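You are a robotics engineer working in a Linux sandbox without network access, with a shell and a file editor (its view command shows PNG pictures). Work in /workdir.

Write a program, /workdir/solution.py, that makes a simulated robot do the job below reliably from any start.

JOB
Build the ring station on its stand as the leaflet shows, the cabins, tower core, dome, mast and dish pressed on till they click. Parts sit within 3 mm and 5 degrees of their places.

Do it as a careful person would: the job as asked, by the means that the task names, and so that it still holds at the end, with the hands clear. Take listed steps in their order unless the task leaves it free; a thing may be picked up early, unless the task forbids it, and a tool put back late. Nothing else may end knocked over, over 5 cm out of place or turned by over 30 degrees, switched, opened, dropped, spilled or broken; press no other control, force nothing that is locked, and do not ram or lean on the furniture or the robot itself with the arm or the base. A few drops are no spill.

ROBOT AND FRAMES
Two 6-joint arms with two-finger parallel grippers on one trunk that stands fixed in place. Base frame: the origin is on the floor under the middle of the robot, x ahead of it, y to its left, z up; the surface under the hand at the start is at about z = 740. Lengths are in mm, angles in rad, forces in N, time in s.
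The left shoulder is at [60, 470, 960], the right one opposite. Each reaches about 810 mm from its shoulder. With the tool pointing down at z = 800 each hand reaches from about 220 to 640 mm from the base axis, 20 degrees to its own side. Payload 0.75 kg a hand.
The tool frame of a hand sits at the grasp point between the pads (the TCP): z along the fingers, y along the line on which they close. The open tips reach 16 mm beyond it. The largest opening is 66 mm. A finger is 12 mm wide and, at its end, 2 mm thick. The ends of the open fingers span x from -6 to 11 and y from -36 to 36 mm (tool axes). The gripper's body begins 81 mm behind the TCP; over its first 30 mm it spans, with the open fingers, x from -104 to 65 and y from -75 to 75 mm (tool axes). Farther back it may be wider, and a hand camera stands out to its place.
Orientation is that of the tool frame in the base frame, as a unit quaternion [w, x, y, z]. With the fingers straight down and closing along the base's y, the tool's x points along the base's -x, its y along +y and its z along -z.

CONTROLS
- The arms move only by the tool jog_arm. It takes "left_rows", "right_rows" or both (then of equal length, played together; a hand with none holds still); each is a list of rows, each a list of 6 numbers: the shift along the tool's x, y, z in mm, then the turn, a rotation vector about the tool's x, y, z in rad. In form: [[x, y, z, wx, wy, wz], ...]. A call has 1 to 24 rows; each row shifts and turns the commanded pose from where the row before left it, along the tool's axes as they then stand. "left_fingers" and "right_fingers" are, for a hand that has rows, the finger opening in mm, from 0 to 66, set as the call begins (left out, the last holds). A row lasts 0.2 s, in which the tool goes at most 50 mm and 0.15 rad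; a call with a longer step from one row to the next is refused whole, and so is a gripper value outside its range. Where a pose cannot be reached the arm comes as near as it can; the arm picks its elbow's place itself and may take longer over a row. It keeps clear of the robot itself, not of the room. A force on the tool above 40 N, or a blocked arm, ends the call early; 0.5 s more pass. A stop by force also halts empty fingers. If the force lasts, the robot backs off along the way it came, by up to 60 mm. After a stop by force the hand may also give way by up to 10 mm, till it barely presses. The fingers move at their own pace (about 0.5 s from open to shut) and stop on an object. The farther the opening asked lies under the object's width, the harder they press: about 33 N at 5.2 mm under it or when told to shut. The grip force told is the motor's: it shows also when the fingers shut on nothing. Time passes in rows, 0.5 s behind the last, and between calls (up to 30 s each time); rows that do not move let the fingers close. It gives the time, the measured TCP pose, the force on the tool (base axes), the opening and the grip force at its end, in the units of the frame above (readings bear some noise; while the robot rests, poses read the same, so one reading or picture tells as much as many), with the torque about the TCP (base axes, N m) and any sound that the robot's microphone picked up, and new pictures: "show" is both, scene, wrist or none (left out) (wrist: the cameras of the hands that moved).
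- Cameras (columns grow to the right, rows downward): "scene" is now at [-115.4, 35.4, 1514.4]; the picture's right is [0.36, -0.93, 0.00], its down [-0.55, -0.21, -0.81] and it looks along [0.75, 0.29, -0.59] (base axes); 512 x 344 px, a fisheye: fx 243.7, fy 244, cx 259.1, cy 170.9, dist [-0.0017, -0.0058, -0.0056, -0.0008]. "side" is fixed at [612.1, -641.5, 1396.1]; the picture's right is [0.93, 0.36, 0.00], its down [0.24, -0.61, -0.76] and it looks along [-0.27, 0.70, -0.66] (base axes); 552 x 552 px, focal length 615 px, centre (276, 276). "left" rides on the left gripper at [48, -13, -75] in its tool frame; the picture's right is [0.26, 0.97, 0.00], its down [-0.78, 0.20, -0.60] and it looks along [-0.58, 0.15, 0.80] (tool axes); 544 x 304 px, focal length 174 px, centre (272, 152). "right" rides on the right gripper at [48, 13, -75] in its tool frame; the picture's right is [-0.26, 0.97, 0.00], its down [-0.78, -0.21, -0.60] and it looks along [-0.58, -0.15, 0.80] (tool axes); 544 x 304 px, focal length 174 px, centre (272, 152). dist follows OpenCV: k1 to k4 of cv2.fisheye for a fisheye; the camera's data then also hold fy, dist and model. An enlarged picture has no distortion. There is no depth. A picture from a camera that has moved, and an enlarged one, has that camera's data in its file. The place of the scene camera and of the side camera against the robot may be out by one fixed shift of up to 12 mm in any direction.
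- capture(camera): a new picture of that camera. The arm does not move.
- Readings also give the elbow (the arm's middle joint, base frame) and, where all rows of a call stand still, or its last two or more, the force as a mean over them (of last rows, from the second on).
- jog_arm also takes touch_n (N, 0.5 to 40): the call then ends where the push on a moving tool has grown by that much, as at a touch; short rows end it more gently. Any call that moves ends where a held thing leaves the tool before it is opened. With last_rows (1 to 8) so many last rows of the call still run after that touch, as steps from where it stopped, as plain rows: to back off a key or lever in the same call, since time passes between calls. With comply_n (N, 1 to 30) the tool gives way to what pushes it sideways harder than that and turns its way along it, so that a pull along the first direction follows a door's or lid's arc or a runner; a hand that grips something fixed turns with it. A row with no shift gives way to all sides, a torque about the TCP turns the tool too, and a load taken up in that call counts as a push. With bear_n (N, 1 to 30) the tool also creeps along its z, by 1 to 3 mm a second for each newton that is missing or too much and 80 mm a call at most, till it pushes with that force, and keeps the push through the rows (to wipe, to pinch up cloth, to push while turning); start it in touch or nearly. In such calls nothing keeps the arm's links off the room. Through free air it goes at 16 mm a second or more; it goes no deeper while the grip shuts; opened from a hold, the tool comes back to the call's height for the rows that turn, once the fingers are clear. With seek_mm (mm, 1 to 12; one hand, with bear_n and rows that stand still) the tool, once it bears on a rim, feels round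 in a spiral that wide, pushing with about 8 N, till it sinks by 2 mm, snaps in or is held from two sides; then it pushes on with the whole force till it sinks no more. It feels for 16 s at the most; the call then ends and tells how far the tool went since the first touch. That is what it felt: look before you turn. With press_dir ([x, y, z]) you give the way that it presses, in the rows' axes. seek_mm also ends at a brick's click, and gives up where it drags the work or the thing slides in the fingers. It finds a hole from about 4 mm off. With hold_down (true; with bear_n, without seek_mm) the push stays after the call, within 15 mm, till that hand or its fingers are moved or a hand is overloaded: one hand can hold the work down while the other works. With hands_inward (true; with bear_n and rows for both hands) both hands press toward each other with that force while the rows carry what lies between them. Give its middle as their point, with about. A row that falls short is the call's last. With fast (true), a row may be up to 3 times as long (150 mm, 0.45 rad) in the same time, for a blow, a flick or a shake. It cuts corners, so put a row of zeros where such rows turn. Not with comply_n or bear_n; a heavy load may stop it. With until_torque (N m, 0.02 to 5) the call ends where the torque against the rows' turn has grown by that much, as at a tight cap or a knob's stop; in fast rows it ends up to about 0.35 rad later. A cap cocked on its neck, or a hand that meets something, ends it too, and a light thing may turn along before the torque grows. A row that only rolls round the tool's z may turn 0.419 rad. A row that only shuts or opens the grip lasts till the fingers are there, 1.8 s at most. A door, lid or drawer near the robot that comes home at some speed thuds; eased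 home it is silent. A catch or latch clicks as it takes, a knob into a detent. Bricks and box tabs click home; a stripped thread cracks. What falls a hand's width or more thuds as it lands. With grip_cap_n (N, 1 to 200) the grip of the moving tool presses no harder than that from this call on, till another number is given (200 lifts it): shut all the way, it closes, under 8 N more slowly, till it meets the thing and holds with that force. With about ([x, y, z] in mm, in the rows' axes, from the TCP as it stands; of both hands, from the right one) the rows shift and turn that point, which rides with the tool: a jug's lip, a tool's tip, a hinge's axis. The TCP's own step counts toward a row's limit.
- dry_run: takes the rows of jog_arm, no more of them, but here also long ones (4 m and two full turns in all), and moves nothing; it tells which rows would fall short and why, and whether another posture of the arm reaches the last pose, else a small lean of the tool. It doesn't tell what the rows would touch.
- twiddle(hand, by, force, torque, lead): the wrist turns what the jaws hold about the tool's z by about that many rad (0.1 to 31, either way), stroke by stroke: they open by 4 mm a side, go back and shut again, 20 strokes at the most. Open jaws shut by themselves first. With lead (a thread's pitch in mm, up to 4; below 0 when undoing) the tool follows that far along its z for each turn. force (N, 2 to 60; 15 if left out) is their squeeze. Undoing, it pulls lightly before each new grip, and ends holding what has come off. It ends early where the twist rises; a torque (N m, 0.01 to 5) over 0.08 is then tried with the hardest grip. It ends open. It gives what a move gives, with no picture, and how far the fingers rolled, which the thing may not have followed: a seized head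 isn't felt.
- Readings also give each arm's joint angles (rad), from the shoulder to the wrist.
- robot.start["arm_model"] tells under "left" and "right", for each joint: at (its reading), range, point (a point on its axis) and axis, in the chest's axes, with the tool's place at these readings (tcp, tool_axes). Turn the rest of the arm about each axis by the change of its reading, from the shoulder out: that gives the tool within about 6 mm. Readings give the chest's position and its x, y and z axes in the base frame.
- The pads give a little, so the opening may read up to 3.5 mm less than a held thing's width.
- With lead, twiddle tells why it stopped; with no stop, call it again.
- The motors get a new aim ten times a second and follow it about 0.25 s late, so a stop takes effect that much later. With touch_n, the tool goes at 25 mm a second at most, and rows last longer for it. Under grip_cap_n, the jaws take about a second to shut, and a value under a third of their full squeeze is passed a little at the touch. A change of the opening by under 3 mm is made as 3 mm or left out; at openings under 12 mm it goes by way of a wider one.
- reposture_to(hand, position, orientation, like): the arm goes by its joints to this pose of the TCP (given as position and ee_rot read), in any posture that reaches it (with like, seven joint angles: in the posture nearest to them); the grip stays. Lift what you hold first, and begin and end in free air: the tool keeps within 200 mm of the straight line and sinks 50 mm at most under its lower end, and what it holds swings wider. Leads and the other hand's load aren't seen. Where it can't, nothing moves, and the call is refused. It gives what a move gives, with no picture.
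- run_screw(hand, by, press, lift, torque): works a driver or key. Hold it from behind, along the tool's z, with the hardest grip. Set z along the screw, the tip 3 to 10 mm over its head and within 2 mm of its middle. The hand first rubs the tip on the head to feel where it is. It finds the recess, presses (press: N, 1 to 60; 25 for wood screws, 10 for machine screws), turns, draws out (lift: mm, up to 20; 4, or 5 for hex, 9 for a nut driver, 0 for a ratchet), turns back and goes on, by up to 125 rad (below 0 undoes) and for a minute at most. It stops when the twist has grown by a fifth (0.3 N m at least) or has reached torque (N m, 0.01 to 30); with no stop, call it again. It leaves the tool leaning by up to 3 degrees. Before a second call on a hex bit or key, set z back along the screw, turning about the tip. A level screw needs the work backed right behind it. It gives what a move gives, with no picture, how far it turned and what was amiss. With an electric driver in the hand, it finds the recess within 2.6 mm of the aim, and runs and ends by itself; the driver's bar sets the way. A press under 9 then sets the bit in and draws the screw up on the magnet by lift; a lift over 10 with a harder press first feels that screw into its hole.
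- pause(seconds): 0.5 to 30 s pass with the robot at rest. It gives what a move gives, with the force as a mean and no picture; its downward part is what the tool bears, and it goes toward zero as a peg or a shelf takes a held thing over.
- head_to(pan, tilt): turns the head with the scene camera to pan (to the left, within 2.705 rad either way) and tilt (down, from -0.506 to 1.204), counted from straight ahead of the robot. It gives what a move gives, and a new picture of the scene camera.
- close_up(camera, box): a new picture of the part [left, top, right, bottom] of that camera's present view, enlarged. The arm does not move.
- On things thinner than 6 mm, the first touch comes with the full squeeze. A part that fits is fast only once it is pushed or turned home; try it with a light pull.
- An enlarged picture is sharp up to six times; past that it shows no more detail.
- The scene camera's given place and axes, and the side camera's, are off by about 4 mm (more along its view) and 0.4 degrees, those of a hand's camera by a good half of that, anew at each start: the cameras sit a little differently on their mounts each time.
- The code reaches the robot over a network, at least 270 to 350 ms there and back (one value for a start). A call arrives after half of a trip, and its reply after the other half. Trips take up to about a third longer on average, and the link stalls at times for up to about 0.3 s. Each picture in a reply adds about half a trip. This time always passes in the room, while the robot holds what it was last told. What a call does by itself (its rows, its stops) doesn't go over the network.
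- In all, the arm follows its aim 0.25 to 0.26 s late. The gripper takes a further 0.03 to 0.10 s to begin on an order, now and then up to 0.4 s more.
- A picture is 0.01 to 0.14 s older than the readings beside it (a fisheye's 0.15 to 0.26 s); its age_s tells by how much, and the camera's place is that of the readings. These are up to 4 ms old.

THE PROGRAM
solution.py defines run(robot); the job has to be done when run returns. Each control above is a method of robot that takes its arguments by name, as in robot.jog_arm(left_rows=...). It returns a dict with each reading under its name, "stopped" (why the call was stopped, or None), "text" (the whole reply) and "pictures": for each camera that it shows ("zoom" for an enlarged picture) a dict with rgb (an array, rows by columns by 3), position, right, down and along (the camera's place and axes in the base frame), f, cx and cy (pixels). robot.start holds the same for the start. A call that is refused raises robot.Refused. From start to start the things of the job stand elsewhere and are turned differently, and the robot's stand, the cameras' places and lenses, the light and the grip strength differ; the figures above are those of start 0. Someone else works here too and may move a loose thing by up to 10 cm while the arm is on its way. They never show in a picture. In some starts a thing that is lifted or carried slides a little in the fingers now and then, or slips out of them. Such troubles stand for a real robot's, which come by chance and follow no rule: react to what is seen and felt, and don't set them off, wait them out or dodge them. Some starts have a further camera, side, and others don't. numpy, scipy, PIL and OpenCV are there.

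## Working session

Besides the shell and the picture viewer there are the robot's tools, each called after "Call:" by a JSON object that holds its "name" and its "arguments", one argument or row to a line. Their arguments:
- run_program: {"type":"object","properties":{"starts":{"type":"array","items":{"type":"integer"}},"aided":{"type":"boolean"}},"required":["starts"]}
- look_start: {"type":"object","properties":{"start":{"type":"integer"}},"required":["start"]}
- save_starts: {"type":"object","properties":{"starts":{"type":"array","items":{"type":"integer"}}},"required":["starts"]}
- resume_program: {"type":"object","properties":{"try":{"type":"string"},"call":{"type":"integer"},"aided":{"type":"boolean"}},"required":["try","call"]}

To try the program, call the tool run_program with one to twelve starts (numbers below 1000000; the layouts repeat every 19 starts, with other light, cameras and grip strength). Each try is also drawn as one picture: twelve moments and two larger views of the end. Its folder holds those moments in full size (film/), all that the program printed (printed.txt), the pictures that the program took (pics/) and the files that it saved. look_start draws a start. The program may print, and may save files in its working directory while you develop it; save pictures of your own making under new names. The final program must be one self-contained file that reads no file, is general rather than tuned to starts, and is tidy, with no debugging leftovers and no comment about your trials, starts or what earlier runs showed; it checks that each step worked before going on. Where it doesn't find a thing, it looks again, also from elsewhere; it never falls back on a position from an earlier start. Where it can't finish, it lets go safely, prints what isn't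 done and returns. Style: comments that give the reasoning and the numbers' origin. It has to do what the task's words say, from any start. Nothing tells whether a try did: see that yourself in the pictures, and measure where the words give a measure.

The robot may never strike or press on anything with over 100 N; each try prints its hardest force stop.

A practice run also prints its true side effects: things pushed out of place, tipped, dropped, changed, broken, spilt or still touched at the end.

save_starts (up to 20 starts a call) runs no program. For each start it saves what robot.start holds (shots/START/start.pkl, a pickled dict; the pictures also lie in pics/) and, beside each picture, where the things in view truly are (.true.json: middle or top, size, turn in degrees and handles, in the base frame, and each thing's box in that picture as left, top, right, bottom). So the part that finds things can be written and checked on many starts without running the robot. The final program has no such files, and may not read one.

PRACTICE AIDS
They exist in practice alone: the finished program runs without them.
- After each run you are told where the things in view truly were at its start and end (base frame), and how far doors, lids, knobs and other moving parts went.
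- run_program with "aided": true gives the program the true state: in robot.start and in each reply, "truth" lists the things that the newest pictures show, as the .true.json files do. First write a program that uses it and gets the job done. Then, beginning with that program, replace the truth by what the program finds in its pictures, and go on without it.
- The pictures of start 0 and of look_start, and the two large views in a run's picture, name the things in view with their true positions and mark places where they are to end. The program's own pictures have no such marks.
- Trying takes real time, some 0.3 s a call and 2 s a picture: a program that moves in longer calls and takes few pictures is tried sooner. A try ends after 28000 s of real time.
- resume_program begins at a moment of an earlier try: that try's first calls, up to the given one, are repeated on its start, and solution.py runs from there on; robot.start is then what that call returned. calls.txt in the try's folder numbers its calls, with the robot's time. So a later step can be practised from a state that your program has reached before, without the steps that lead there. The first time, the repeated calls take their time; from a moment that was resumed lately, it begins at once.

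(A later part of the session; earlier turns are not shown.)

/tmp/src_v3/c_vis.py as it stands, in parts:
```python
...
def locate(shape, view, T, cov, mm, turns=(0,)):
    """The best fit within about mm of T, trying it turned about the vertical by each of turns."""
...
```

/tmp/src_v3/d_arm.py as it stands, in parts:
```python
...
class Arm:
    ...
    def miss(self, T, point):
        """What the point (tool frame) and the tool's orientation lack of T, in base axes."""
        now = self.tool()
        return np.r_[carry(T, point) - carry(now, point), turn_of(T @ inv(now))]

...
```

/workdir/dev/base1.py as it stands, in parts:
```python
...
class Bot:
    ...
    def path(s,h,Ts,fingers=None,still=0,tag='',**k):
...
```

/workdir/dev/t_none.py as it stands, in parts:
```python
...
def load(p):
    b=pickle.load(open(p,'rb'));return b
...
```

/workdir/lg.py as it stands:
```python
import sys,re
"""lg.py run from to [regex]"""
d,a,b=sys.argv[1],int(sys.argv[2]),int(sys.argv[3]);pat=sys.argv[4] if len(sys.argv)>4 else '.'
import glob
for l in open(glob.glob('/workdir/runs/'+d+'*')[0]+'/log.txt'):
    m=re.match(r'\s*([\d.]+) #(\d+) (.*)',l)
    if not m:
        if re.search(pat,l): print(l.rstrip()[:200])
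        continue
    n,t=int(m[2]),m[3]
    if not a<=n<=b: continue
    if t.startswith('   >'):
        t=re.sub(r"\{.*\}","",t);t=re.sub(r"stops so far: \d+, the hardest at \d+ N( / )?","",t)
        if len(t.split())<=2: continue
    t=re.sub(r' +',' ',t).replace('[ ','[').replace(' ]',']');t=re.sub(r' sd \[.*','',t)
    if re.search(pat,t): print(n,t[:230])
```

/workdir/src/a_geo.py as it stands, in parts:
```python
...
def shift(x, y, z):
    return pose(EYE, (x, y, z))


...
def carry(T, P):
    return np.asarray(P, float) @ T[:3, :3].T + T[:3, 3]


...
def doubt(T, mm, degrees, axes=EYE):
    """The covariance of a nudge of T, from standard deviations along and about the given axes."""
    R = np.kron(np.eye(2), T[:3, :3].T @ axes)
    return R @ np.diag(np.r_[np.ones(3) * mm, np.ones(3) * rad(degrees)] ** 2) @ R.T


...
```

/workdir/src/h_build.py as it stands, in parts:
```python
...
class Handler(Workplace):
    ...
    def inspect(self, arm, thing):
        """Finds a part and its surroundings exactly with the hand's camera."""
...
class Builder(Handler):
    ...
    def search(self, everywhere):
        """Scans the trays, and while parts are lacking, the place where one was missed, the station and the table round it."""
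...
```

```bash
cd /workdir; python3 lg.py 034_start0 612 945 '.' | grep -v 'placed seg\|placed cab\|station match' | cut -c1-170 | awk 'NR<45 || NR>95' | head -120; ls runs/034_start0/dbg | awk '$0>="0616"' | grep jpg | tr '\n' ' '
```

```text
612 placed deck match 0.90 n 320 [-0.36 -0.03 0.32 -0.29 0.25 -0.37] true [0. 0. 0.] t 0
612 == checkpoint dome 10 cpu 16
616 inspect dome match 1.00 n 238 [0.5 0.45 12.48] tilt 2.9
616 pick right dome cost 1.9 lean 14 width 34 skew [0. 0. 0.] [516.57 -116.2 754.83] 
619 second match 0.99 n 233 [-0.05 -0.11 -0.47]
623 at grasp [0.45 -0.59 -0.21 0.12 -0.06 0.03] [2.2 1.6 2.3]
624 gripped 32.4
626 held match 0.96 n 253 [0.57 -0.55 -0.85 2.94 -2.99 0.94] true [-2.9 -1.6 -10.2] t 165
630 held match 0.91 n 253 [0.18 -0.06 -0.05 0.15 1.02 0.49] true [-2.4 -0.5 -12.4] t 169
637 held match 0.90 n 243 [0. -0.01 -0.03 0.18 -0.1 -0.24] true [-2.4 -0.6 -11.9] t 168
637 miss [-0.57 -2.79 -8.98 -0.33 0.23 1.77]
641 held match 0.92 n 242 [0. 0. -0. -0.06 -0.03 0.15] true [-2.7 -0.8 -12.7] t 169
641 miss [-0.79 -3.3 -9.58 -0.7 0.97 2.29]
645 held match 0.91 n 242 [0. -0.02 0.02 0.07 0. -0.03] true [-3.1 -0.1 -12.6] t 169
645 miss [-1.02 -3.49 -9.64 -0.68 0.91 1.64]
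649 held match 0.94 n 242 [-0. -0.01 -0.02 0.04 0.05 -0.16] true [-2.4 -0.3 -12.5] t 169
649 miss [-1.56 -3.55 -9.54 -0.83 0.87 2.06]
653 lined up [-1.94 -3.84 -9.85 -1.24 0.83 1.58] true [-2.8 -0.5 -12.3] t 169
654 lowered 10.0 [-2.03 -3.79 -21.4 -0.85 0.83 1.92] [-3.8 -4.3 14.1]
655 lowered 7.5 [-2.03 -3.87 -21.41 -0.97 0.8 2.3] [2.1 3.1 18.6]
656 lowered 4.5 [-2.39 -4.29 -21.24 -0.94 1.15 2.28] [-2.2 1. 24.1]
657 pushed 3 [-2.15 -4.07 -21.44 -0.57 1.05 0.1] [3.8 5.7 12.]
658 pushed 6 [-2.09 -3.98 -21.47 -0.66 0.9 0.11] [5.2 5.9 13.9]
664 held match 0.94 n 246 [-0. 0. -0.02 -0.05 -0.13 0.1] true [-3.3 -0.8 -12.3] t 169
664 miss [-2.55 -4.02 -8.3 -0.83 0.81 0.84]
668 held match 0.94 n 244 [-0. 0. -0.02 -0.14 0.03 0.32] true [-2.4 -0.7 -12.3] t 169
668 miss [-2.43 -4.07 -9.34 -0.91 0.91 1.61]
672 held match 0.93 n 244 [-0.01 0. 0.01 0.14 -0.01 -0.31] true [-2.3 -0.7 -12.3] t 169
672 miss [-2.47 -4.21 -9.24 -0.89 0.84 1.88]
676 held match 0.93 n 242 [0.01 -0.02 -0.01 0.03 -0.04 0.06] true [-3.1 -0.4 -12.2] t 170
676 miss [-2.33 -3.97 -9.07 -0.96 0.94 3.1]
680 lined up [-2.25 -3.73 -9.6 -1.34 1.18 1.28] true [-3. -0.1 -12.3] t 170
681 lowered 10.0 [-1.9 -3.48 -21.12 -1.07 1.07 1.28] [-1.5 -0.4 14.4]
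682 lowered 7.5 [-1.88 -3.5 -21.05 -0.82 1.36 1.9] [-3.1 -3. 16.2]
683 lowered 4.5 [-1.95 -3.53 -21.04 -0.79 1.34 3.09] [-4. -4.6 19.9]
684 pushed 3 [-1.87 -3.37 -21.1 -0.56 0.76 0.76] [2.6 3.9 15.2]
685 pushed 6 [-1.86 -3.38 -20.97 -0.8 0.54 0.12] [7.9 11.3 19.6]
695 held match 0.93 n 229 [-0.04 0.04 -0.14 0.1 0.05 -0.12] true [-3.3 -6.5 -12.] t 170
695 TROUBLE the stand has moved
701 held match 0.98 n 252 [-0.07 -0.07 0.15 0.12 -0.1 0.05] true [-3.2 1.7 -10.1] t 166
705 set down dome [-3.94 -3.7 -10.7 -0.86 1.42 -0.04]
705 TROUBLE something lies where the dome was to go
713 held match 0.98 n 253 [0.04 0.04 -0.18 -0.01 0.01 -0.01] true [-3.1 0.7 -10.6] t 166
717 set down dome [-3.04 -3.9 -11.44 -0.8 1.25 -0.03]
873 held match 0.94 n 235 [-0. 0. -0.01 -0.08 -0. -0.06] true [-1.7 -0.1 -12.] t 177
873 miss [-3.66 -1.94 -9.17 -0.56 1.03 0.05]
877 lined up [-3.64 -2.04 -9.66 -0.61 0.99 0.07] true [-1.6 -0.2 -12.] t 177
878 lowered 10.0 [-3.64 -2.04 -21.16 -0.61 0.99 0.07] [0. -0.2 27.7]
879 lowered 7.5 [-3.69 -2.04 -21.04 -0.76 0.88 0.41] [-6.6 -9. 27.5]
880 lowered 4.5 [-4.45 -2.97 -20.88 -0.98 1.28 -0.6] [0.3 -0.5 38.7]
881 pushed 3 [-4.06 -2.49 -21.07 -0.96 1.12 -0.07] [-1.3 -3.6 19.]
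882 pushed 6 [-4.11 -2.46 -20.99 -1.01 0.91 0.09] [-1.4 -3.2 23.2]
892 held match 0.93 n 229 [0.09 0.05 -0.11 -0.05 0.09 -0.23] true [-3. -0.3 -12.1] t 176
892 miss [-0.03 -0.26 -8.59 -0.47 1.02 -0.19]
896 lined up [-1.72 -2.79 -9.92 -0.49 0.74 2.28] true [-2.8 0.2 -12.1] t 176
897 lowered 10.0 [-1.74 -2.84 -21.41 -0.57 0.85 2.99] [-7.2 -9.9 27.4]
898  > reposture_to stopped (right hand): the force on the tool passed its limit at 45 N (the readings are from after the stop); the commanded pose is now the measured on
898 TROUBLE stopped (right hand): the force on the tool passed its limit at 45 N (the readings are from after the stop); the commanded pose is now the measured one
904 held match 0.93 n 245 [-0.07 -0.01 0.04 -0.03 0.01 0.1] true [-2.6 -0.1 -12.2] t 172
911 held match 0.96 n 187 [-0.46 -0.03 -0.01 0.2 -0.2 -0.03] true [-1.8 -6.5 -12.3] t 178
911 TROUBLE the stand has moved
917 held match 0.94 n 238 [-0.12 0.13 0.02 -0.7 0.1 -0.58] true [-0.8 0.4 -12.6] t 175
919  > jog_arm stopped in row 6 (right hand): the force on the tool passed its limit at 41 N (the readings are from after the stop); the commanded pose is now the measure
919 TROUBLE stopped in row 6 (right hand): the force on the tool passed its limit at 41 N (the readings are from after the stop); the commanded pose is now the measured o
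925 TROUBLE the right arm fell short
931 held match 0.92 n 238 [0. 0.13 0.1 -0.36 1.41 0.54] true [-2. 0.5 -10.5] t 175
932  > jog_arm stopped in row 5 (right hand): the force on the tool passed its limit at 40 N (the readings are from after the stop); the commanded pose is now the measure
932 TROUBLE stopped in row 5 (right hand): the force on the tool passed its limit at 40 N (the readings are from after the stop); the commanded pose is now the measured o
935 held match 0.92 n 237 [-0.04 0.02 -0.01 0.05 -0.1 -0.27] true [-1. 0.7 -9.8] t 177
936  > jog_arm stopped in row 11 (right hand): the force on the tool passed its limit at 40 N (the readings are from after the stop); the commanded pose is now the measur
936 TROUBLE stopped in row 11 (right hand): the force on the tool passed its limit at 40 N (the readings are from after the stop); the commanded pose is now the measured 
939 held match 0.93 n 237 [-0.04 -0.02 -0.07 -0.11 -0.1 -0.02] true [-0.9 0.1 -10.1] t 177
940  > jog_arm stopped in row 11 (right hand): the force on the tool passed its limit at 44 N (the readings are from after the stop); the commanded pose is now the measur
940 TROUBLE stopped in row 11 (right hand): the force on the tool passed its limit at 44 N (the readings are from after the stop); the commanded pose is now the measured 
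943 held match 0.94 n 243 [-0.07 -0.05 -0.03 0.03 -0.45 0.16] true [-1. 0.8 -10.4] t 178
944  > jog_arm stopped in row 11 (right hand): the force on the tool passed its limit at 44 N (the readings are from after the stop); the commanded pose is now the measur
944 TROUBLE stopped in row 11 (right hand): the force on the tool passed its limit at 44 N (the readings are from after the stop); the commanded pose is now the measured 
944 undone ['1 dome not fitted', '1 mast not fitted', '1 dish not fitted', '2 panel not fitted']
944 end cpu 91 mem 299
0616_inspect.jpg 0619_second.jpg 0631_station.jpg 0637_station.jpg 0641_station.jpg 0645_station.jpg 0649_station.jpg 0664_station.jpg 0668_station.jpg 0672_station.jpg 0676_station.jpg 0689_station.jpg 0695_station.jpg 0741_station.jpg 0745_inspect.jpg 0749_second.jpg 0757_tray.jpg 0762_station.jpg 0774_held.jpg 0786_held.jpg 0802_station.jpg 0806_inspect.jpg 0810_inspect.jpg 0814_second.jpg 0828_station.jpg 0834_station.jpg 0838_station.jpg 0842_station.jpg 0846_station.jpg 0861_station.jpg 0865_station.jpg 0869_station.jpg 0873_station.jpg 0886_station.jpg 0892_station.jpg 0905_station.jpg 0911_station.jpg 0918_station.jpg 
```

View /workdir/runs/034_start0/film.png

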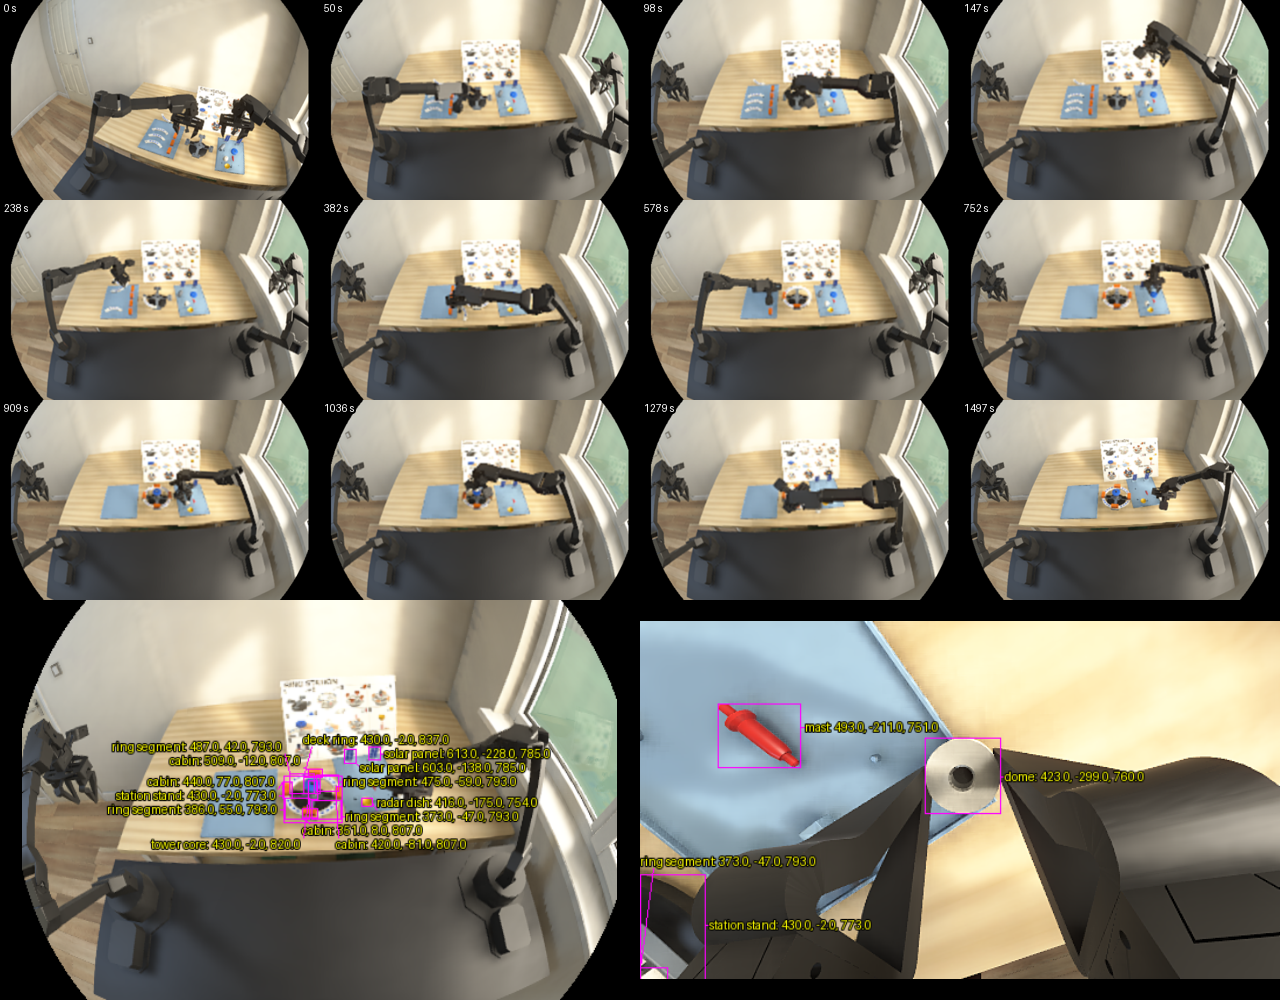

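```bash
cd /workdir; python3 mont.py /tmp/m.png 3 520 runs/034_start0/dbg/0580_inspect.jpg runs/034_start0/dbg/0616_inspect.jpg runs/034_start0/dbg/0745_inspect.jpg runs/034_start0/dbg/0806_inspect.jpg runs/034_start0/dbg/0810_inspect.jpg runs/034_start0/dbg/0637_station.jpg; cat src/b_models.py | sed -n 60,128p; sed -n 1,297p src/c_vis.py
```

```text
def panel_shape():
    """A plate with eight cells on a white ground on either face, and its tab."""
    plate = block(-16, 16, -1.5, 1.5, 20, 76)
    for y in (1.6, -1.6):
        plate += wall_mark(-15.2, 15.2, 20.9, 75.3, y)
        plate += join(wall_mark(x - 6.6, x + 6.6, z - 6.1, z + 6.1, y) for x in (-7.175, 7.175) for z in (27.66, 41.32, 54.98, 68.64))
    return plate.painted(NAVY) + block(-10, 10, -1.5, 1.5, 0, 20).painted(GREY)


def tray_shape(x, y):
    """A floor 5 mm thick, x and y to either side of its middle, inside a low rim."""
    wall, top = 2.7, 8.8
    outer = block(-x, x, -y, y, 0, top)
    body = join([block(-x, x, -y, y, 0, 5), block(-x, wall - x, -y, y, 0, top), block(x - wall, x, -y, y, 0, top),
                 block(-x, x, -y, wall - y, 0, top), block(-x, x, y - wall, y, 0, top)])
    inner = join(mark(rectangle(wall - x, x - wall, wall - y, y - wall, z)) for z in (5.05, top))
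    return Shape(outer.ends, outer.normals, outer.sharp, body.tris) + inner


def tower_tray_shape():
    """The tray with its pegs for the deck, the dome and the dish, the mast's socket and the panels' holders."""
    pegs = join(lathe([(r, 5), (r, top)], 16).at(shift(x, y, 0)) for x, y, r, top in ((26, 50.5, 4.7, 14.5), (-69, 56, 4.7, 13.5), (-69, -57, 2.3, 11)))
    holders = join(block(89.5, 104.5, y - 15.6, y + 15.6, 5, 17.5) for y in (45, -45))
    return tray_shape(130, 99.5) + pegs + block(-92, -76, -8, 8, 5, 17) + holders


def leaflet_shape():
    """A board that leans back by 30 degrees; two of its printed frames tell its front."""
    frames = [mark([(-.1, y0, 8.3), (-.1, y1, 8.3), (-.1, y1, 96), (-.1, y0, 96)], (-1, 0, 0)) for y0, y1 in ((-203.7, -52.5), (100.3, 203.7))]
    return (block(0, 4, -212, 212, 0, 310) + join(frames)).at(about_y(.524))


SHAPES = {
    'stand': stand_shape().painted(GREY),
    'ring_tray': tray_shape(140, 119.5).painted(SLATE),
    'tower_tray': tower_tray_shape().painted(SLATE),
    'leaflet': leaflet_shape(),
    'segment': segment_shape().painted(WHITE),
    'cabin': cabin_shape().painted(ORANGE),
    'core': core_shape().painted(GREY),
    'deck': (lathe([(24, 0), (25, 1), (25, 8), (22, 10)], 48, (1, 3)) + mark(circle(6.2, 10)) + mark(circle(6.2, 0), -UP)).painted(BLUE),
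    'dome': dome_shape().painted(WHITE),
    'mast': lathe([(1.5, 0), (2.4, .9), (2.4, 9), (7, 9), (7, 11), (4.8, 13), (4.8, 31), (3.8, 35), (2.4, 35), (2.4, 41.1), (1.5, 42)],
                  24, (6,)).painted(RED),
    'dish': lathe([(7, 0), (7, 7), (18, 14), (18, 18), (16.7, 18), (2, 11), (1.3, 11), (1.3, 17)], 36, (5, 6)).painted(YELLOW),
    'panel': panel_shape()}
# The head camera resolves about a millimetre, so studs and grooves only blur its matches.
SKETCHES = dict(SHAPES,
                ring_tray=SHAPES['ring_tray'].without(lambda m: (np.abs(m[:, :2]) < (139, 119)).all(1)),
                tower_tray=SHAPES['tower_tray'].without(lambda m: (np.abs(np.abs(m[:, :2]) - (127.3, 96.8)) < .01).any(1)),
                cabin=SHAPES['cabin'].without(lambda m: (m[:, 2] > 17) & (np.abs(m[:, :2]) < (18, 8)).all(1)),
                core=(lathe([(14, 0), (14, 44), (4.9, 44), (4.9, 63)], 32) + mark(circle(6.2, 0), -UP)).painted(GREY),
                mast=lathe([(2.4, 0), (2.4, 9), (7, 9), (4.8, 13), (4.8, 34), (2.4, 35), (2.4, 42)], 16, range(7)).painted(RED))


def fingers(opening):
    """The two fingers in the tool's frame; only their tapering ends have edges to be fitted."""
    out = Shape()
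    for side in (1, -1):
        def section(x0, x1, y0, y1, z):
            return rectangle(x0, x1, *sorted((side * (y0 + opening / 2), side * (y1 + opening / 2))), z)
        knee = section(-19.5, 19.3, 4.9, 24.2, -37)
        end = loft([knee, section(-1.1, 8.4, 0, 2.4, 15.6)], ()).without(lambda m: m[:, 2] < -36)
        end.sharp[:] = False
        root = loft([section(-19, 19, 8, 28, -81), section(-19, 25, 8, 29, -58), section(-17, 22.5, 8, 29, -48), knee], ())
        out = out + end + Shape(tris=root.tris)
    return out
from b_models import *

# ---------------------------------------------------------------------------------------------
# Fitting a known solid to pictures by its edges
# ---------------------------------------------------------------------------------------------


class View:
    """An undistorted picture, its lens, and where its camera stood."""

    def __init__(self, data):
        self.rgb = data['rgb']
        self.h, self.w = self.rgb.shape[:2]
        self.f, self.c = float(data['f']), np.array([data['cx'], data['cy']], float) - .5
        R = Rotation.from_matrix(np.c_[data['right'], data['down'], data['along']]).as_matrix()
        self.camera = pose(R, data['position'])
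        self.cover = np.zeros((0, 3, 3))       # triangles (camera frame) that may hide what is fitted
        self.kept = {}

    def variant(self, camera=None, cover=()):
        """The same picture, with its camera given in another frame or with more things in the way."""
        v = object.__new__(View)
        v.__dict__.update(self.__dict__)
        v.camera = self.camera if camera is None else camera
        v.cover = np.concatenate([self.cover] + [carry(inv(v.camera) @ T, shape.tris) for shape, T in cover])
        return v

    def with_picture(self, rgb, f, c):
        v = self.variant()
        v.rgb, (v.h, v.w), v.f, v.c, v.kept = rgb, rgb.shape[:2], f, c, {}
        return v

    def shrunk(self, k):
        return self.with_picture(cv2.resize(self.rgb, None, fx=k, fy=k, interpolation=cv2.INTER_AREA), self.f * k, (self.c + .5) * k - .5)

    def around(self, point, radius):
        """The piece of the picture that shows everything within radius mm of a point."""
        r = radius * self.f / norm(point - self.camera[:3, 3]) + 12
        u = self.project(point)
        lo = np.clip(u - r, 0, (self.w - 24, self.h - 24)).astype(int)
        hi = np.maximum(u + r, lo + 24).astype(int)
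        return self.with_picture(self.rgb[lo[1]:hi[1], lo[0]:hi[0]], self.f, self.c - lo)

    def pixel(self, C):
        return C[..., :2] / np.maximum(C[..., 2:], 1.) * self.f + self.c

    def project(self, P):
        return self.pixel(carry(inv(self.camera), P))

    def on_level(self, uv, z):
        """The points at height z that these pixels show."""
        uv = np.asarray(uv, float)
        ray = np.concatenate([(uv - self.c) / self.f, np.ones_like(uv[..., :1])], -1) @ self.camera[:3, :3].T
        return self.camera[:3, 3] + ray * (z - self.camera[2, 3]) / ray[..., 2:]

    def mask(self, tris):
        """The pixels that these triangles (camera frame) cover."""
        mask = np.zeros((self.h, self.w), np.uint8)
        for corners in self.pixel(tris[tris[:, :, 2].min(1) > 1]):
            cv2.fillConvexPoly(mask, np.round(corners * 8).astype(np.int32), 1, shift=3)
        return mask

    def silhouette(self, shape, T):
        return self.mask(carry(inv(self.camera) @ T, shape.tris))

    def shows(self, points):
        """The share of these points that is in the picture and not covered."""
        C = carry(inv(self.camera), points)
        u = self.pixel(C)
        inside = (u > 0).all(1) & (u < (self.w, self.h)).all(1) & (C[:, 2] > 5)
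        inside[inside] = self.rgb[u[inside, 1].astype(int), u[inside, 0].astype(int)].any(1)       # a mosaic's gaps are black
        return (~hidden(C[inside], self.cover)).sum() / len(C)

    def once(self, key, make):
        if key not in self.kept:
            self.kept[key] = make()

    def slopes(self, blur):
        def make():
            I = cv2.GaussianBlur(self.rgb.astype(np.float32), (0, 0), blur)
            level = cv2.blur(I, (int(20 * blur),) * 2) + 40      # contrast counts alike in light and shade
            return [cv2.Sobel(I, cv2.CV_32F, a, 1 - a, scale=1 / 8) / level for a in (1, 0)]
        return self.once(('slopes', blur), make)

    def chroma(self):
        def make():
            L = np.log(cv2.GaussianBlur(self.rgb.astype(np.float32), (0, 0), 1) + 8)
            return L[..., 0] - L[..., 2], L[..., 1] - (L[..., 0] + L[..., 2]) / 2
        return self.once('chroma', make)

    def likeness(self, paint):
        """For each pixel, from 0 to 1, how well it has that colour."""
        def make():
            (a, b), (a0, b0, da, db) = self.chroma(), TINTS[paint]
            return 1 / (1 + (((a - a0) / da) ** 2 + ((b - b0) / db) ** 2) ** 2)
        return self.once(('likeness', paint), make)

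    def edge_map(self, paint, way):
        """At a quarter of the size: how much there is an edge with that colour behind it.

        way counts the edge's outward normal in sixteenths of a turn; from 16 on, either side will do."""
        def plain():
            gx, gy = self.slopes(1.5)
            g = norm(gx * c + gy * s, axis=2) - 1.5 * norm(gy * c - gx * s, axis=2)
            return np.maximum(g, 0) / (np.maximum(g, 0) + .02)

        def make():
            g = self.once(('plain', way % 8), plain)
            if paint:
                like = self.likeness(paint)
                g = g * (.25 + .75 * np.max([np.roll(like, (round(d * s), round(d * c)), (0, 1))
                                             for d in ((3,) if way < 16 else (3, -3))], 0))
            g = cv2.dilate(g.astype(np.float32), np.ones((6, 6)))
            return cv2.resize(g, (self.w // 4, self.h // 4), interpolation=cv2.INTER_AREA)
        c, s = np.float32([np.cos(way * PI / 8), np.sin(way * PI / 8)])
        return self.once(('map', paint, way), make)


def hidden(P, tris):
    """Which of the points (camera frame) lie behind one of the triangles."""
    out = np.zeros(len(P), bool)
    N = np.cross(tris[:, 1] - tris[:, 0], tris[:, 2] - tris[:, 0])
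    D = (N * tris[:, 0]).sum(1)
    keep = (D < -1e-9) & (tris[:, :, 2].min(1) > 1)
    tris, N, D = tris[keep], N[keep], D[keep]
    uv = (P[:, :2] / P[:, 2:]).astype(np.float32)
    tv = (tris[:, :, :2] / tris[:, :, 2:]).astype(np.float32)
    lo, hi = tv.min(1), tv.max(1)
    i, j = np.nonzero((uv[:, :1] >= lo[:, 0]) & (uv[:, :1] <= hi[:, 0]) &
                      (uv[:, 1:] >= lo[:, 1]) & (uv[:, 1:] <= hi[:, 1]))
    a = tv[j] - uv[i, None]
    b = np.roll(a, -1, 1)
    inside = (a[..., 0] * b[..., 1] - a[..., 1] * b[..., 0] <= 0).all(1)
    i, j = i[inside], j[inside]
    out[i[((N[j] * P[i]).sum(1) - D[j]) / norm(N[j], axis=1) < -.1]] = True
    return out


class Contour:
    """Points along the edges that a view should show of a shape at T."""

    def __init__(self, shape, T, view, most=500):
        self.view, self.T = view, inv(view.camera) @ T
        R = self.T[:3, :3]
        E = carry(self.T, shape.ends)
        front = (shape.normals @ R.T * E.mean(1)[:, None]).sum(2) < 0
        outline = front[:, 0] != front[:, 1]
        uv = view.pixel(E)
        use = np.nonzero((outline | shape.sharp & front.any(1)) & (E[:, :, 2].min(1) > 5) &
                         (uv.max(1) > 0).all(1) & (uv.min(1) < (view.w, view.h)).all(1))[0]
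        run = np.r_[0, np.cumsum(np.minimum(norm(uv[use, 1] - uv[use, 0], axis=1), 2000))]
        s = np.arange(1, run[-1], max(2.5, run[-1] / most))
        k = np.searchsorted(run, s, 'right') - 1
        e, t = use[k], (s - run[k]) / (run[k + 1] - run[k])
        D = shape.ends[e, 1] - shape.ends[e, 0]
        P = shape.ends[e, 0] + t[:, None] * D
        C = carry(self.T, P)
        u = view.pixel(C)
        ok = (u > 3).all(1) & (u < (view.w - 4, view.h - 4)).all(1)
        ok[ok] = ~hidden(C[ok], np.r_[carry(self.T, shape.tris), view.cover])
        self.share = ok.mean() if len(ok) else 0.
        e, D, self.P, self.C, self.u = e[ok], D[ok], P[ok], C[ok], u[ok]
        self.edge, self.part = e, t[ok]
        self.outline, self.paint = outline[e], shape.paint[e]
        d = unit(view.pixel(self.C + .01 * unit(D) @ R.T) - self.u)
        n = np.c_[-d[:, 1], d[:, 0]]
        outward = view.pixel(self.C + .01 * shape.normals[e].sum(1) @ R.T) - self.u
        self.n = n * np.where((outward * n).sum(1, keepdims=True) < 0, -1, 1)

    def pull(self):
        """How the points move along their normals (pixels) with a nudge of the shape."""
        z = self.C[:, 2:]
        g = np.c_[self.n, -(self.n * self.C[:, :2]).sum(1, keepdims=True) / z] * self.view.f / z @ self.T[:3, :3]
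        return np.c_[g, np.cross(self.P, g)]

    def steps(self, reach, blur):
        """The colour steps that lie on the normals: the offsets searched, and each step's place and strength."""
        step = blur / 2
        t = np.arange(-np.ceil(reach / step) - 1, np.ceil(reach / step) + 2) * step
        line = self.u[:, None] + t[:, None] * self.n[:, None]
        along = np.c_[self.n[:, 1], -self.n[:, 0]][:, None]
        X, Y = (sum(sample(g, line + s * blur * along) for s in (-1.5, 0, 1.5)) / 3 for g in self.view.slopes(blur))
        nx, ny = self.n.T[:, :, None, None]
        g, skew = norm(X * nx + Y * ny, axis=2), norm(X * ny - Y * nx, axis=2)
        a, b, c = g[:, :-2], g[:, 1:-1], g[:, 2:]
        peak = (b > a) & (b >= c)
        place = t[1:-1] + step * .5 * (a - c) / np.minimum(a - 2 * b + c, -1e-9) * peak
        strength = np.maximum(b - 2 * skew[:, 1:-1], 0) * blur * peak
        strength = strength / (strength + .02) * (strength > .005)
        # Glare can take a part's colour away, so the wrong colour inside only weakens an outline.
        for paint in set(self.paint) - {0}:
            i = (self.paint == paint) & self.outline
            if i.any():
                inside = line[i, 1:-1] - (1 + 1.5 * blur) * self.n[i, None]
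                strength[i] *= .4 + .6 * sample(self.view.likeness(paint), inside)
        return t[1:-1], place, strength


def sample(image, uv):
    return cv2.remap(image, uv.astype(np.float32), None, cv2.INTER_LINEAR)


def sweep(shape, T, view, reach):
    """Slides the shape's picture by up to reach pixels; gives the best match's score and pose."""
    c = Contour(shape, T, view, 300)
    if len(c.u) < 10:
        return 0., T
    r = int(reach / 4) + 1
    ways = np.round(np.arctan2(c.n[:, 1], c.n[:, 0]) / (PI / 8)).astype(int) % 16
    ways = np.where(c.outline, ways, 16 + ways % 8)
    maps = {key: np.pad(view.edge_map(*key), r + 1) for key in set(zip(c.paint, ways))}
    S = np.zeros((2 * r + 1, 2 * r + 1), np.float32)
    for (x, y), paint, way in zip((c.u // 4).astype(int) + 1, c.paint, ways):
        S += maps[paint, way][y:y + 2 * r + 1, x:x + 2 * r + 1]
    y, x = np.unravel_index(S.argmax(), S.shape)
    middle = c.C.mean(0)
    move = np.array([x - r, y - r, 0]) * 4 / view.f * middle[2]
    return S.max() / (len(c.u) + 10), shift(*view.camera[:3, :3] @ move) @ T


class Fit:
    """The pose of a shape that best explains some views, beginning at start and drawn toward prior.

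    T is the pose and cov its covariance; match is the share of the expected edges that were found,
    and rim that share for the outline alone."""

    # Search length (pixels), blur, number of starts, and the widths within which edges count.
    ROUNDS = [(20, 2., 24, (7, 5, 3.5, 2.5)), (12, 1.4, 24, (3.5, 2.5, 1.7)), (7, 1., 16, (2, 1.4, 1)), (4, 1., 1, (1, .8))]

    def __init__(self, shape, views, prior, cov, start=None, first=0):
        self.T, self.cov = prior if start is None else start, cov
        self.match = self.rim = self.count = self.score = 0
        dice = np.random.default_rng(0)
        for reach, blur, starts, widths in self.ROUNDS[first:]:
            seen = [c for c in (Contour(shape, self.T, v) for v in views) if len(c.u) >= 8]
            if not seen:
                self.match = self.rim = 0
                return
            J = np.concatenate([c.pull() for c in seen])
            found = [c.steps(reach, blur) for c in seen]
            t, place, strength = found[0][0], *(np.concatenate([f[k] for f in found]) for k in (1, 2))
            # Neighbouring points err alike, so a view counts as 40 points, each good to
            # 0.3 pixel in the picture and 0.12 mm in the model.
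            worth = np.concatenate([np.full(len(c.u), min(1, 40 / len(c.u))) for c in seen])
            noise = .3 ** 2 + np.concatenate([.12 * c.view.f / c.C[:, 2] for c in seen]) ** 2
            JJ = (J[:, :, None] * J[:, None]).reshape(-1, 36)
            W, home, rows = inv(cov), apart(self.T, prior), np.arange(len(J))
            X = dice.multivariate_normal(np.zeros(6), inv(W + JJ.mean(0).reshape(6, 6) * 40 / reach ** 2), starts)
            X[0] = 0
            for w in widths:
                bell = np.exp(-.5 * (np.subtract.outer(t, t) / w) ** 2)
                L = strength ** 2 @ bell
                target = (strength ** 2 * place) @ bell / (L + 1e-12)
                for _ in range(5):
                    k = np.clip(np.round((X @ J.T - t[0]) / (t[1] - t[0])).astype(int), 0, len(t) - 1)
                    like = L[rows, k]
                    weight = like / (like + .05) * worth / (noise + w * w / 9)
                    H = (weight @ JJ).reshape(-1, 6, 6) + W
                    X = np.linalg.solve(H, ((weight * target[rows, k]) @ J + W @ home)[..., None])[..., 0]
            score = 4 * np.log1p(like / .05) @ worth - .5 * np.einsum('ki,ij,kj->k', X - home, W, X - home)
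            best = score.argmax()
            self.T, self.cov, self.score = nudge(self.T, X[best]), inv(H[best]), score[best]
            near = np.abs(place - (J @ X[best])[:, None]) < .7 + np.sqrt(noise)[:, None]
            hit, outline = np.minimum((strength * near).max(1) * 2.5, 1), np.concatenate([c.outline for c in seen])
            self.match, self.rim, self.count = hit.mean(), hit[outline].sum() / (outline.sum() + 1), len(J)


def locate(shape, view, T, cov, mm, turns=(0,)):
    """The best fit within about mm of T, trying it turned about the vertical by each of turns."""
    middle = carry(T, shape.ends.mean((0, 1)))
    reach = min(mm * view.f / norm(middle - view.camera[:3, 3]), 300)
    tries = [sweep(shape, shift(*middle) @ about_z(a) @ shift(*-middle) @ T, view, reach) for a in turns]
    fits = []
    for _, found in sorted(tries, key=lambda t: -t[0])[:3]:
        # The sweep keeps the distance; sliding along the line of sight restores the height instead.
        there = carry(found @ inv(T), middle)
        found = shift(*np.clip(view.on_level(view.project(there), middle[2]) - there, -mm, mm)) @ found
        fits.append(Fit(shape, [view], found, cov))
    return max(fits, key=lambda f: f.score)


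def mosaic(views, f):
    """One large view, of focal length f, from enlarged pictures that one camera took without moving."""
    corners = np.array([(np.array(p) - v.c) / v.f * f for v in views for p in ((0, 0), (v.w - 1, v.h - 1))])
    c = -corners.min(0)
    size = tuple((corners.max(0) + c).astype(int))
    total, weight = 0, 1e-6
    for v in views:
        k = f / v.f
        A = np.c_[np.eye(2) * k, c - k * v.c]
        # Each picture has its own exposure; a wide blend keeps the seams from looking like edges.
        rim = np.minimum.outer(*(np.minimum(np.arange(n), np.arange(n)[::-1]) for n in (v.h, v.w))).astype(np.float32)
        w = cv2.warpAffine(rim, A, size)[..., None] ** 2
        rgb = cv2.GaussianBlur(v.rgb, (0, 0), .4 / k) if k < .7 else v.rgb
        total, weight = total + w * cv2.warpAffine(rgb, A, size, flags=cv2.INTER_CUBIC), weight + w
    return views[0].with_picture((total / weight).astype(np.uint8), f, c)
```

View /tmp/m.png

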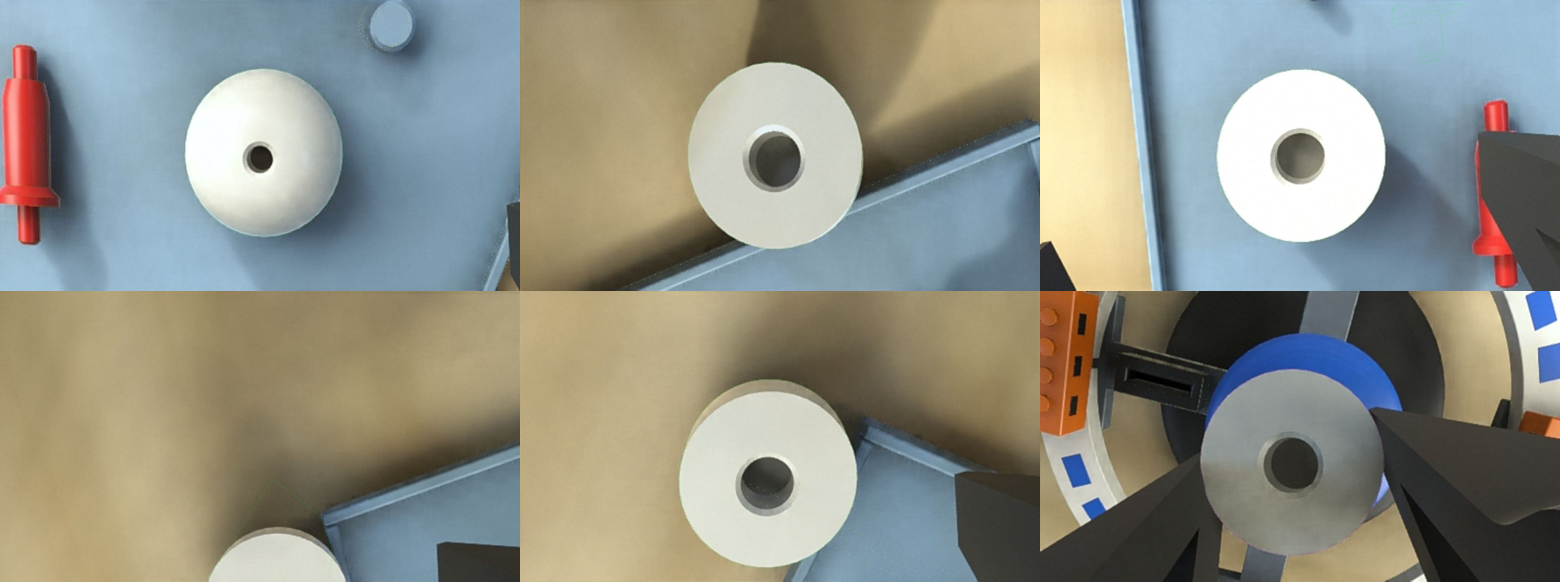

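```bash
cd /workdir/dev; cat > /tmp/t3.py <<'E'
import sys; sys.path[:0]=['/workdir/dev']
from devrun import *
import re,collections
Z=collections.defaultdict(list);miss=[];sd=[]
for f in sorted(glob.glob('/workdir/runs/02[3-9]*/log.txt')+glob.glob('/workdir/runs/03[0-3]*/log.txt')):
    for l in open(f):
        m=re.search(r'#\d+ inspect (\w+) match ([\d.]+) n \d+ \[(.*?)\] tilt',l)
        if m and float(m[2])>.5: Z[m[1]].append(float(m[3].split()[2]))
        m=re.search(r'#\d+ miss \[(.*?)\]',l)
        if m: miss.append(float(m[1].split()[2]))
        m=re.search(r'#\d+ set down \w+ \[(.*?)\]',l)
        if m: sd.append(float(m[1].split()[2]))
for k,v in Z.items(): print(k,len(v),np.sort(v)[:4],np.sort(v)[-5:])
print(len(miss),np.sort(miss)[:12],np.sort(miss)[-5:]);print(np.sort(sd))
E
python3 /tmp/t3.py; ls /workdir/runs/*/dbg/*inspect.pkl | wc -l
```

```text
segment 111 [-1.13 -1.11 -1.04 -0.95] [2.46 2.92 5.84 5.87 6.18]
cabin 201 [-21.52  -9.72  -3.64  -1.41] [ 2.42  2.42  2.47  6.52 13.72]
core 18 [-0.99 -0.62 -0.52 -0.37] [0.24 0.31 0.31 0.41 1.21]
deck 14 [-1.09 -0.46 -0.45 -0.42] [0.55 0.59 0.76 0.96 1.62]
dome 15 [-0.19 -0.05  0.09  0.17] [0.56 0.6  0.69 0.72 1.  ]
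mast 23 [-1.59 -1.35 -1.2  -0.89] [0.29 0.33 1.19 1.58 4.15]
dish 13 [-0.74 -0.6  -0.41 -0.31] [0.16 0.42 0.49 0.5  0.63]
panel 33 [-2.39 -2.1  -1.65 -1.64] [0.26 0.27 0.39 0.4  0.59]
309 [-8.77 -3.07 -2.66 -2.63 -2.5  -2.37 -2.32 -2.27 -2.08 -2.07 -1.89 -1.88] [3.53 3.75 4.16 5.47 5.79]
[-13.36  -4.47  -3.59  -3.02  -2.91  -2.83  -2.82  -2.25  -1.83  -1.81  -1.77  -1.57  -1.51  -1.48  -1.48  -1.46  -1.46  -1.46  -1.45  -1.44  -1.43  -1.43  -1.43  -1.41  -1.4   -1.4   -1.4   -1.37
  -1.37  -1.36  -1.36  -1.36  -1.36  -1.35  -1.35  -1.34  -1.34  -1.33  -1.33  -1.33  -1.33  -1.32  -1.32  -1.31  -1.3   -1.3   -1.29  -1.29  -1.29  -1.28  -1.28  -1.27  -1.27  -1.27  -1.26  -1.26
  -1.26  -1.26  -1.26  -1.26  -1.25  -1.24  -1.24  -1.24  -1.24  -1.24  -1.23  -1.23  -1.22  -1.22  -1.22  -1.21  -1.21  -1.21  -1.21  -1.2   -1.2   -1.19  -1.18  -1.17  -1.17  -1.17  -1.16  -1.16
  -1.16  -1.16  -1.16  -1.16  -1.16  -1.15  -1.15  -1.15  -1.14  -1.12  -1.12  -1.12  -1.12  -1.12  -1.11  -1.1   -1.1   -1.1   -1.08  -1.07  -1.06  -1.05  -1.05  -1.05  -1.05  -1.04  -1.04  -1.04
  -1.03  -1.02  -1.02  -1.01  -1.01  -1.    -1.    -0.99  -0.99  -0.97  -0.97  -0.96  -0.95  -0.93  -0.92  -0.86  -0.85  -0.84  -0.84  -0.83  -0.8   -0.63  -0.61  -0.59  -0.56  -0.55  -0.5   -0.49
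  -0.49  -0.26  -0.2   -0.14   0.     0.01   0.08   0.11   0.14   0.16   0.23   0.32   0.36   0.38   0.44   0.52   0.58   0.61   0.67   0.78   1.     1.08   1.63]
591
```

```bash
cd /workdir/dev; cat > /tmp/t4.py <<'E'
import sys; sys.path[:0]=['/workdir/dev']
from devrun import *
import collections
out=collections.defaultdict(list)
fs=sorted(glob.glob('/workdir/runs/02[5-9]*/dbg/*inspect.pkl')+glob.glob('/workdir/runs/03*/dbg/*inspect.pkl'))
for f in fs:
    v,items=pickle.load(open(f,'rb'));sh,T=items[0]
    kind=min(KINDS.values(),key=lambda k:abs(len(k.shape.ends)-len(sh.ends))+norm(k.shape.ends.max((0,1))-sh.ends.max((0,1))))
    if kind.name not in('segment','cabin','deck','dome','dish'): continue
    if kind.name in('segment','cabin') and len(out[kind.name])>45 and '03' not in f[14:17]: continue
    def refine(T):
        low=carry(T,kind.skin)[:,2].min();flat=shift(0,0,(745 if low>742.5 else 740)-low)@T
        cov = doubt(flat, (4, 4, .8), (1, 1, 8))
        fit = Fit(kind.shape, [v], locate(kind.shape, v, flat, cov, 10, rad([-10, 0, 10])).T, cov)
        cov = doubt(flat, (4, 4, 3), (7, 7, 8))
        t = Fit(kind.shape, [v], fit.T, cov, Fit(kind.shape, [v], fit.T, cov).T, 1)
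        return t if t.match > fit.match + .06 else fit
    def worth(fit): return fit.match*fit.count/(fit.count+20)*(1 if -6<carry(fit.T,kind.skin)[:,2].min()-742.5<8 else .4)
    a=refine(T);b=refine(T@shift(*kind.middle)@OVER@shift(*-kind.middle))
    out[kind.name].append((round(worth(b)-worth(a),2),round(worth(a),2),f[14:25]+f[-16:-12]))
for k,x in out.items(): print(k,len(x),[(float(a),float(b),c) for a,b,c in sorted(x)[::-1][:7]])
E
time python3 /tmp/t4.py
```

```text
segment 49 [(0.09, 0.18, '030_start230298'), (0.09, 0.16, '025_start9/0317'), (0.05, 0.18, '025_start9/0249'), (0.02, 0.92, '026_start2/0270'), (0.02, 0.81, '030_start230367'), (0.01, 0.92, '025_start6/0126'), (0.01, 0.9, '025_start7/0086')]
cabin 55 [(0.13, 0.78, '025_start6/0633'), (0.11, 0.18, '033_start190612'), (0.1, 0.79, '025_start6/0804'), (0.08, 0.82, '025_start6/0782'), (0.08, 0.81, '025_start6/0698'), (0.07, 0.83, '025_start6/0850'), (0.07, 0.82, '025_start6/0917')]
deck 19 [(0.11, 0.04, '027_start5/0909'), (0.07, 0.19, '027_start5/0654'), (-0.16, 0.48, '027_start5/0799'), (-0.19, 0.9, '026_start2/0612'), (-0.19, 0.87, '026_start3/0558'), (-0.2, 0.88, '027_start3/0552'), (-0.21, 0.85, '027_start8/0649')]
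dome 20 [(0.56, 0.37, '034_start0/0810'), (0.51, 0.37, '034_start0/0616'), (0.47, 0.37, '034_start0/0745'), (0.09, 0.69, '034_start0/0806'), (-0.4, 0.92, '027_start8/0704'), (-0.62, 0.91, '026_start7/0658'), (-0.63, 0.93, '027_start3/0599')]
dish 13 [(-0.28, 0.95, '026_start6/0720'), (-0.32, 0.95, '026_start4/0676'), (-0.38, 0.87, '026_start2/0738'), (-0.45, 0.88, '026_start7/0756'), (-0.64, 0.91, '027_start8/0786'), (-0.64, 0.9, '027_start3/0740'), (-0.65, 0.92, '026_start9/0739')]
real	1m16.360s
user	1m13.915s
sys	0m0.352s
```

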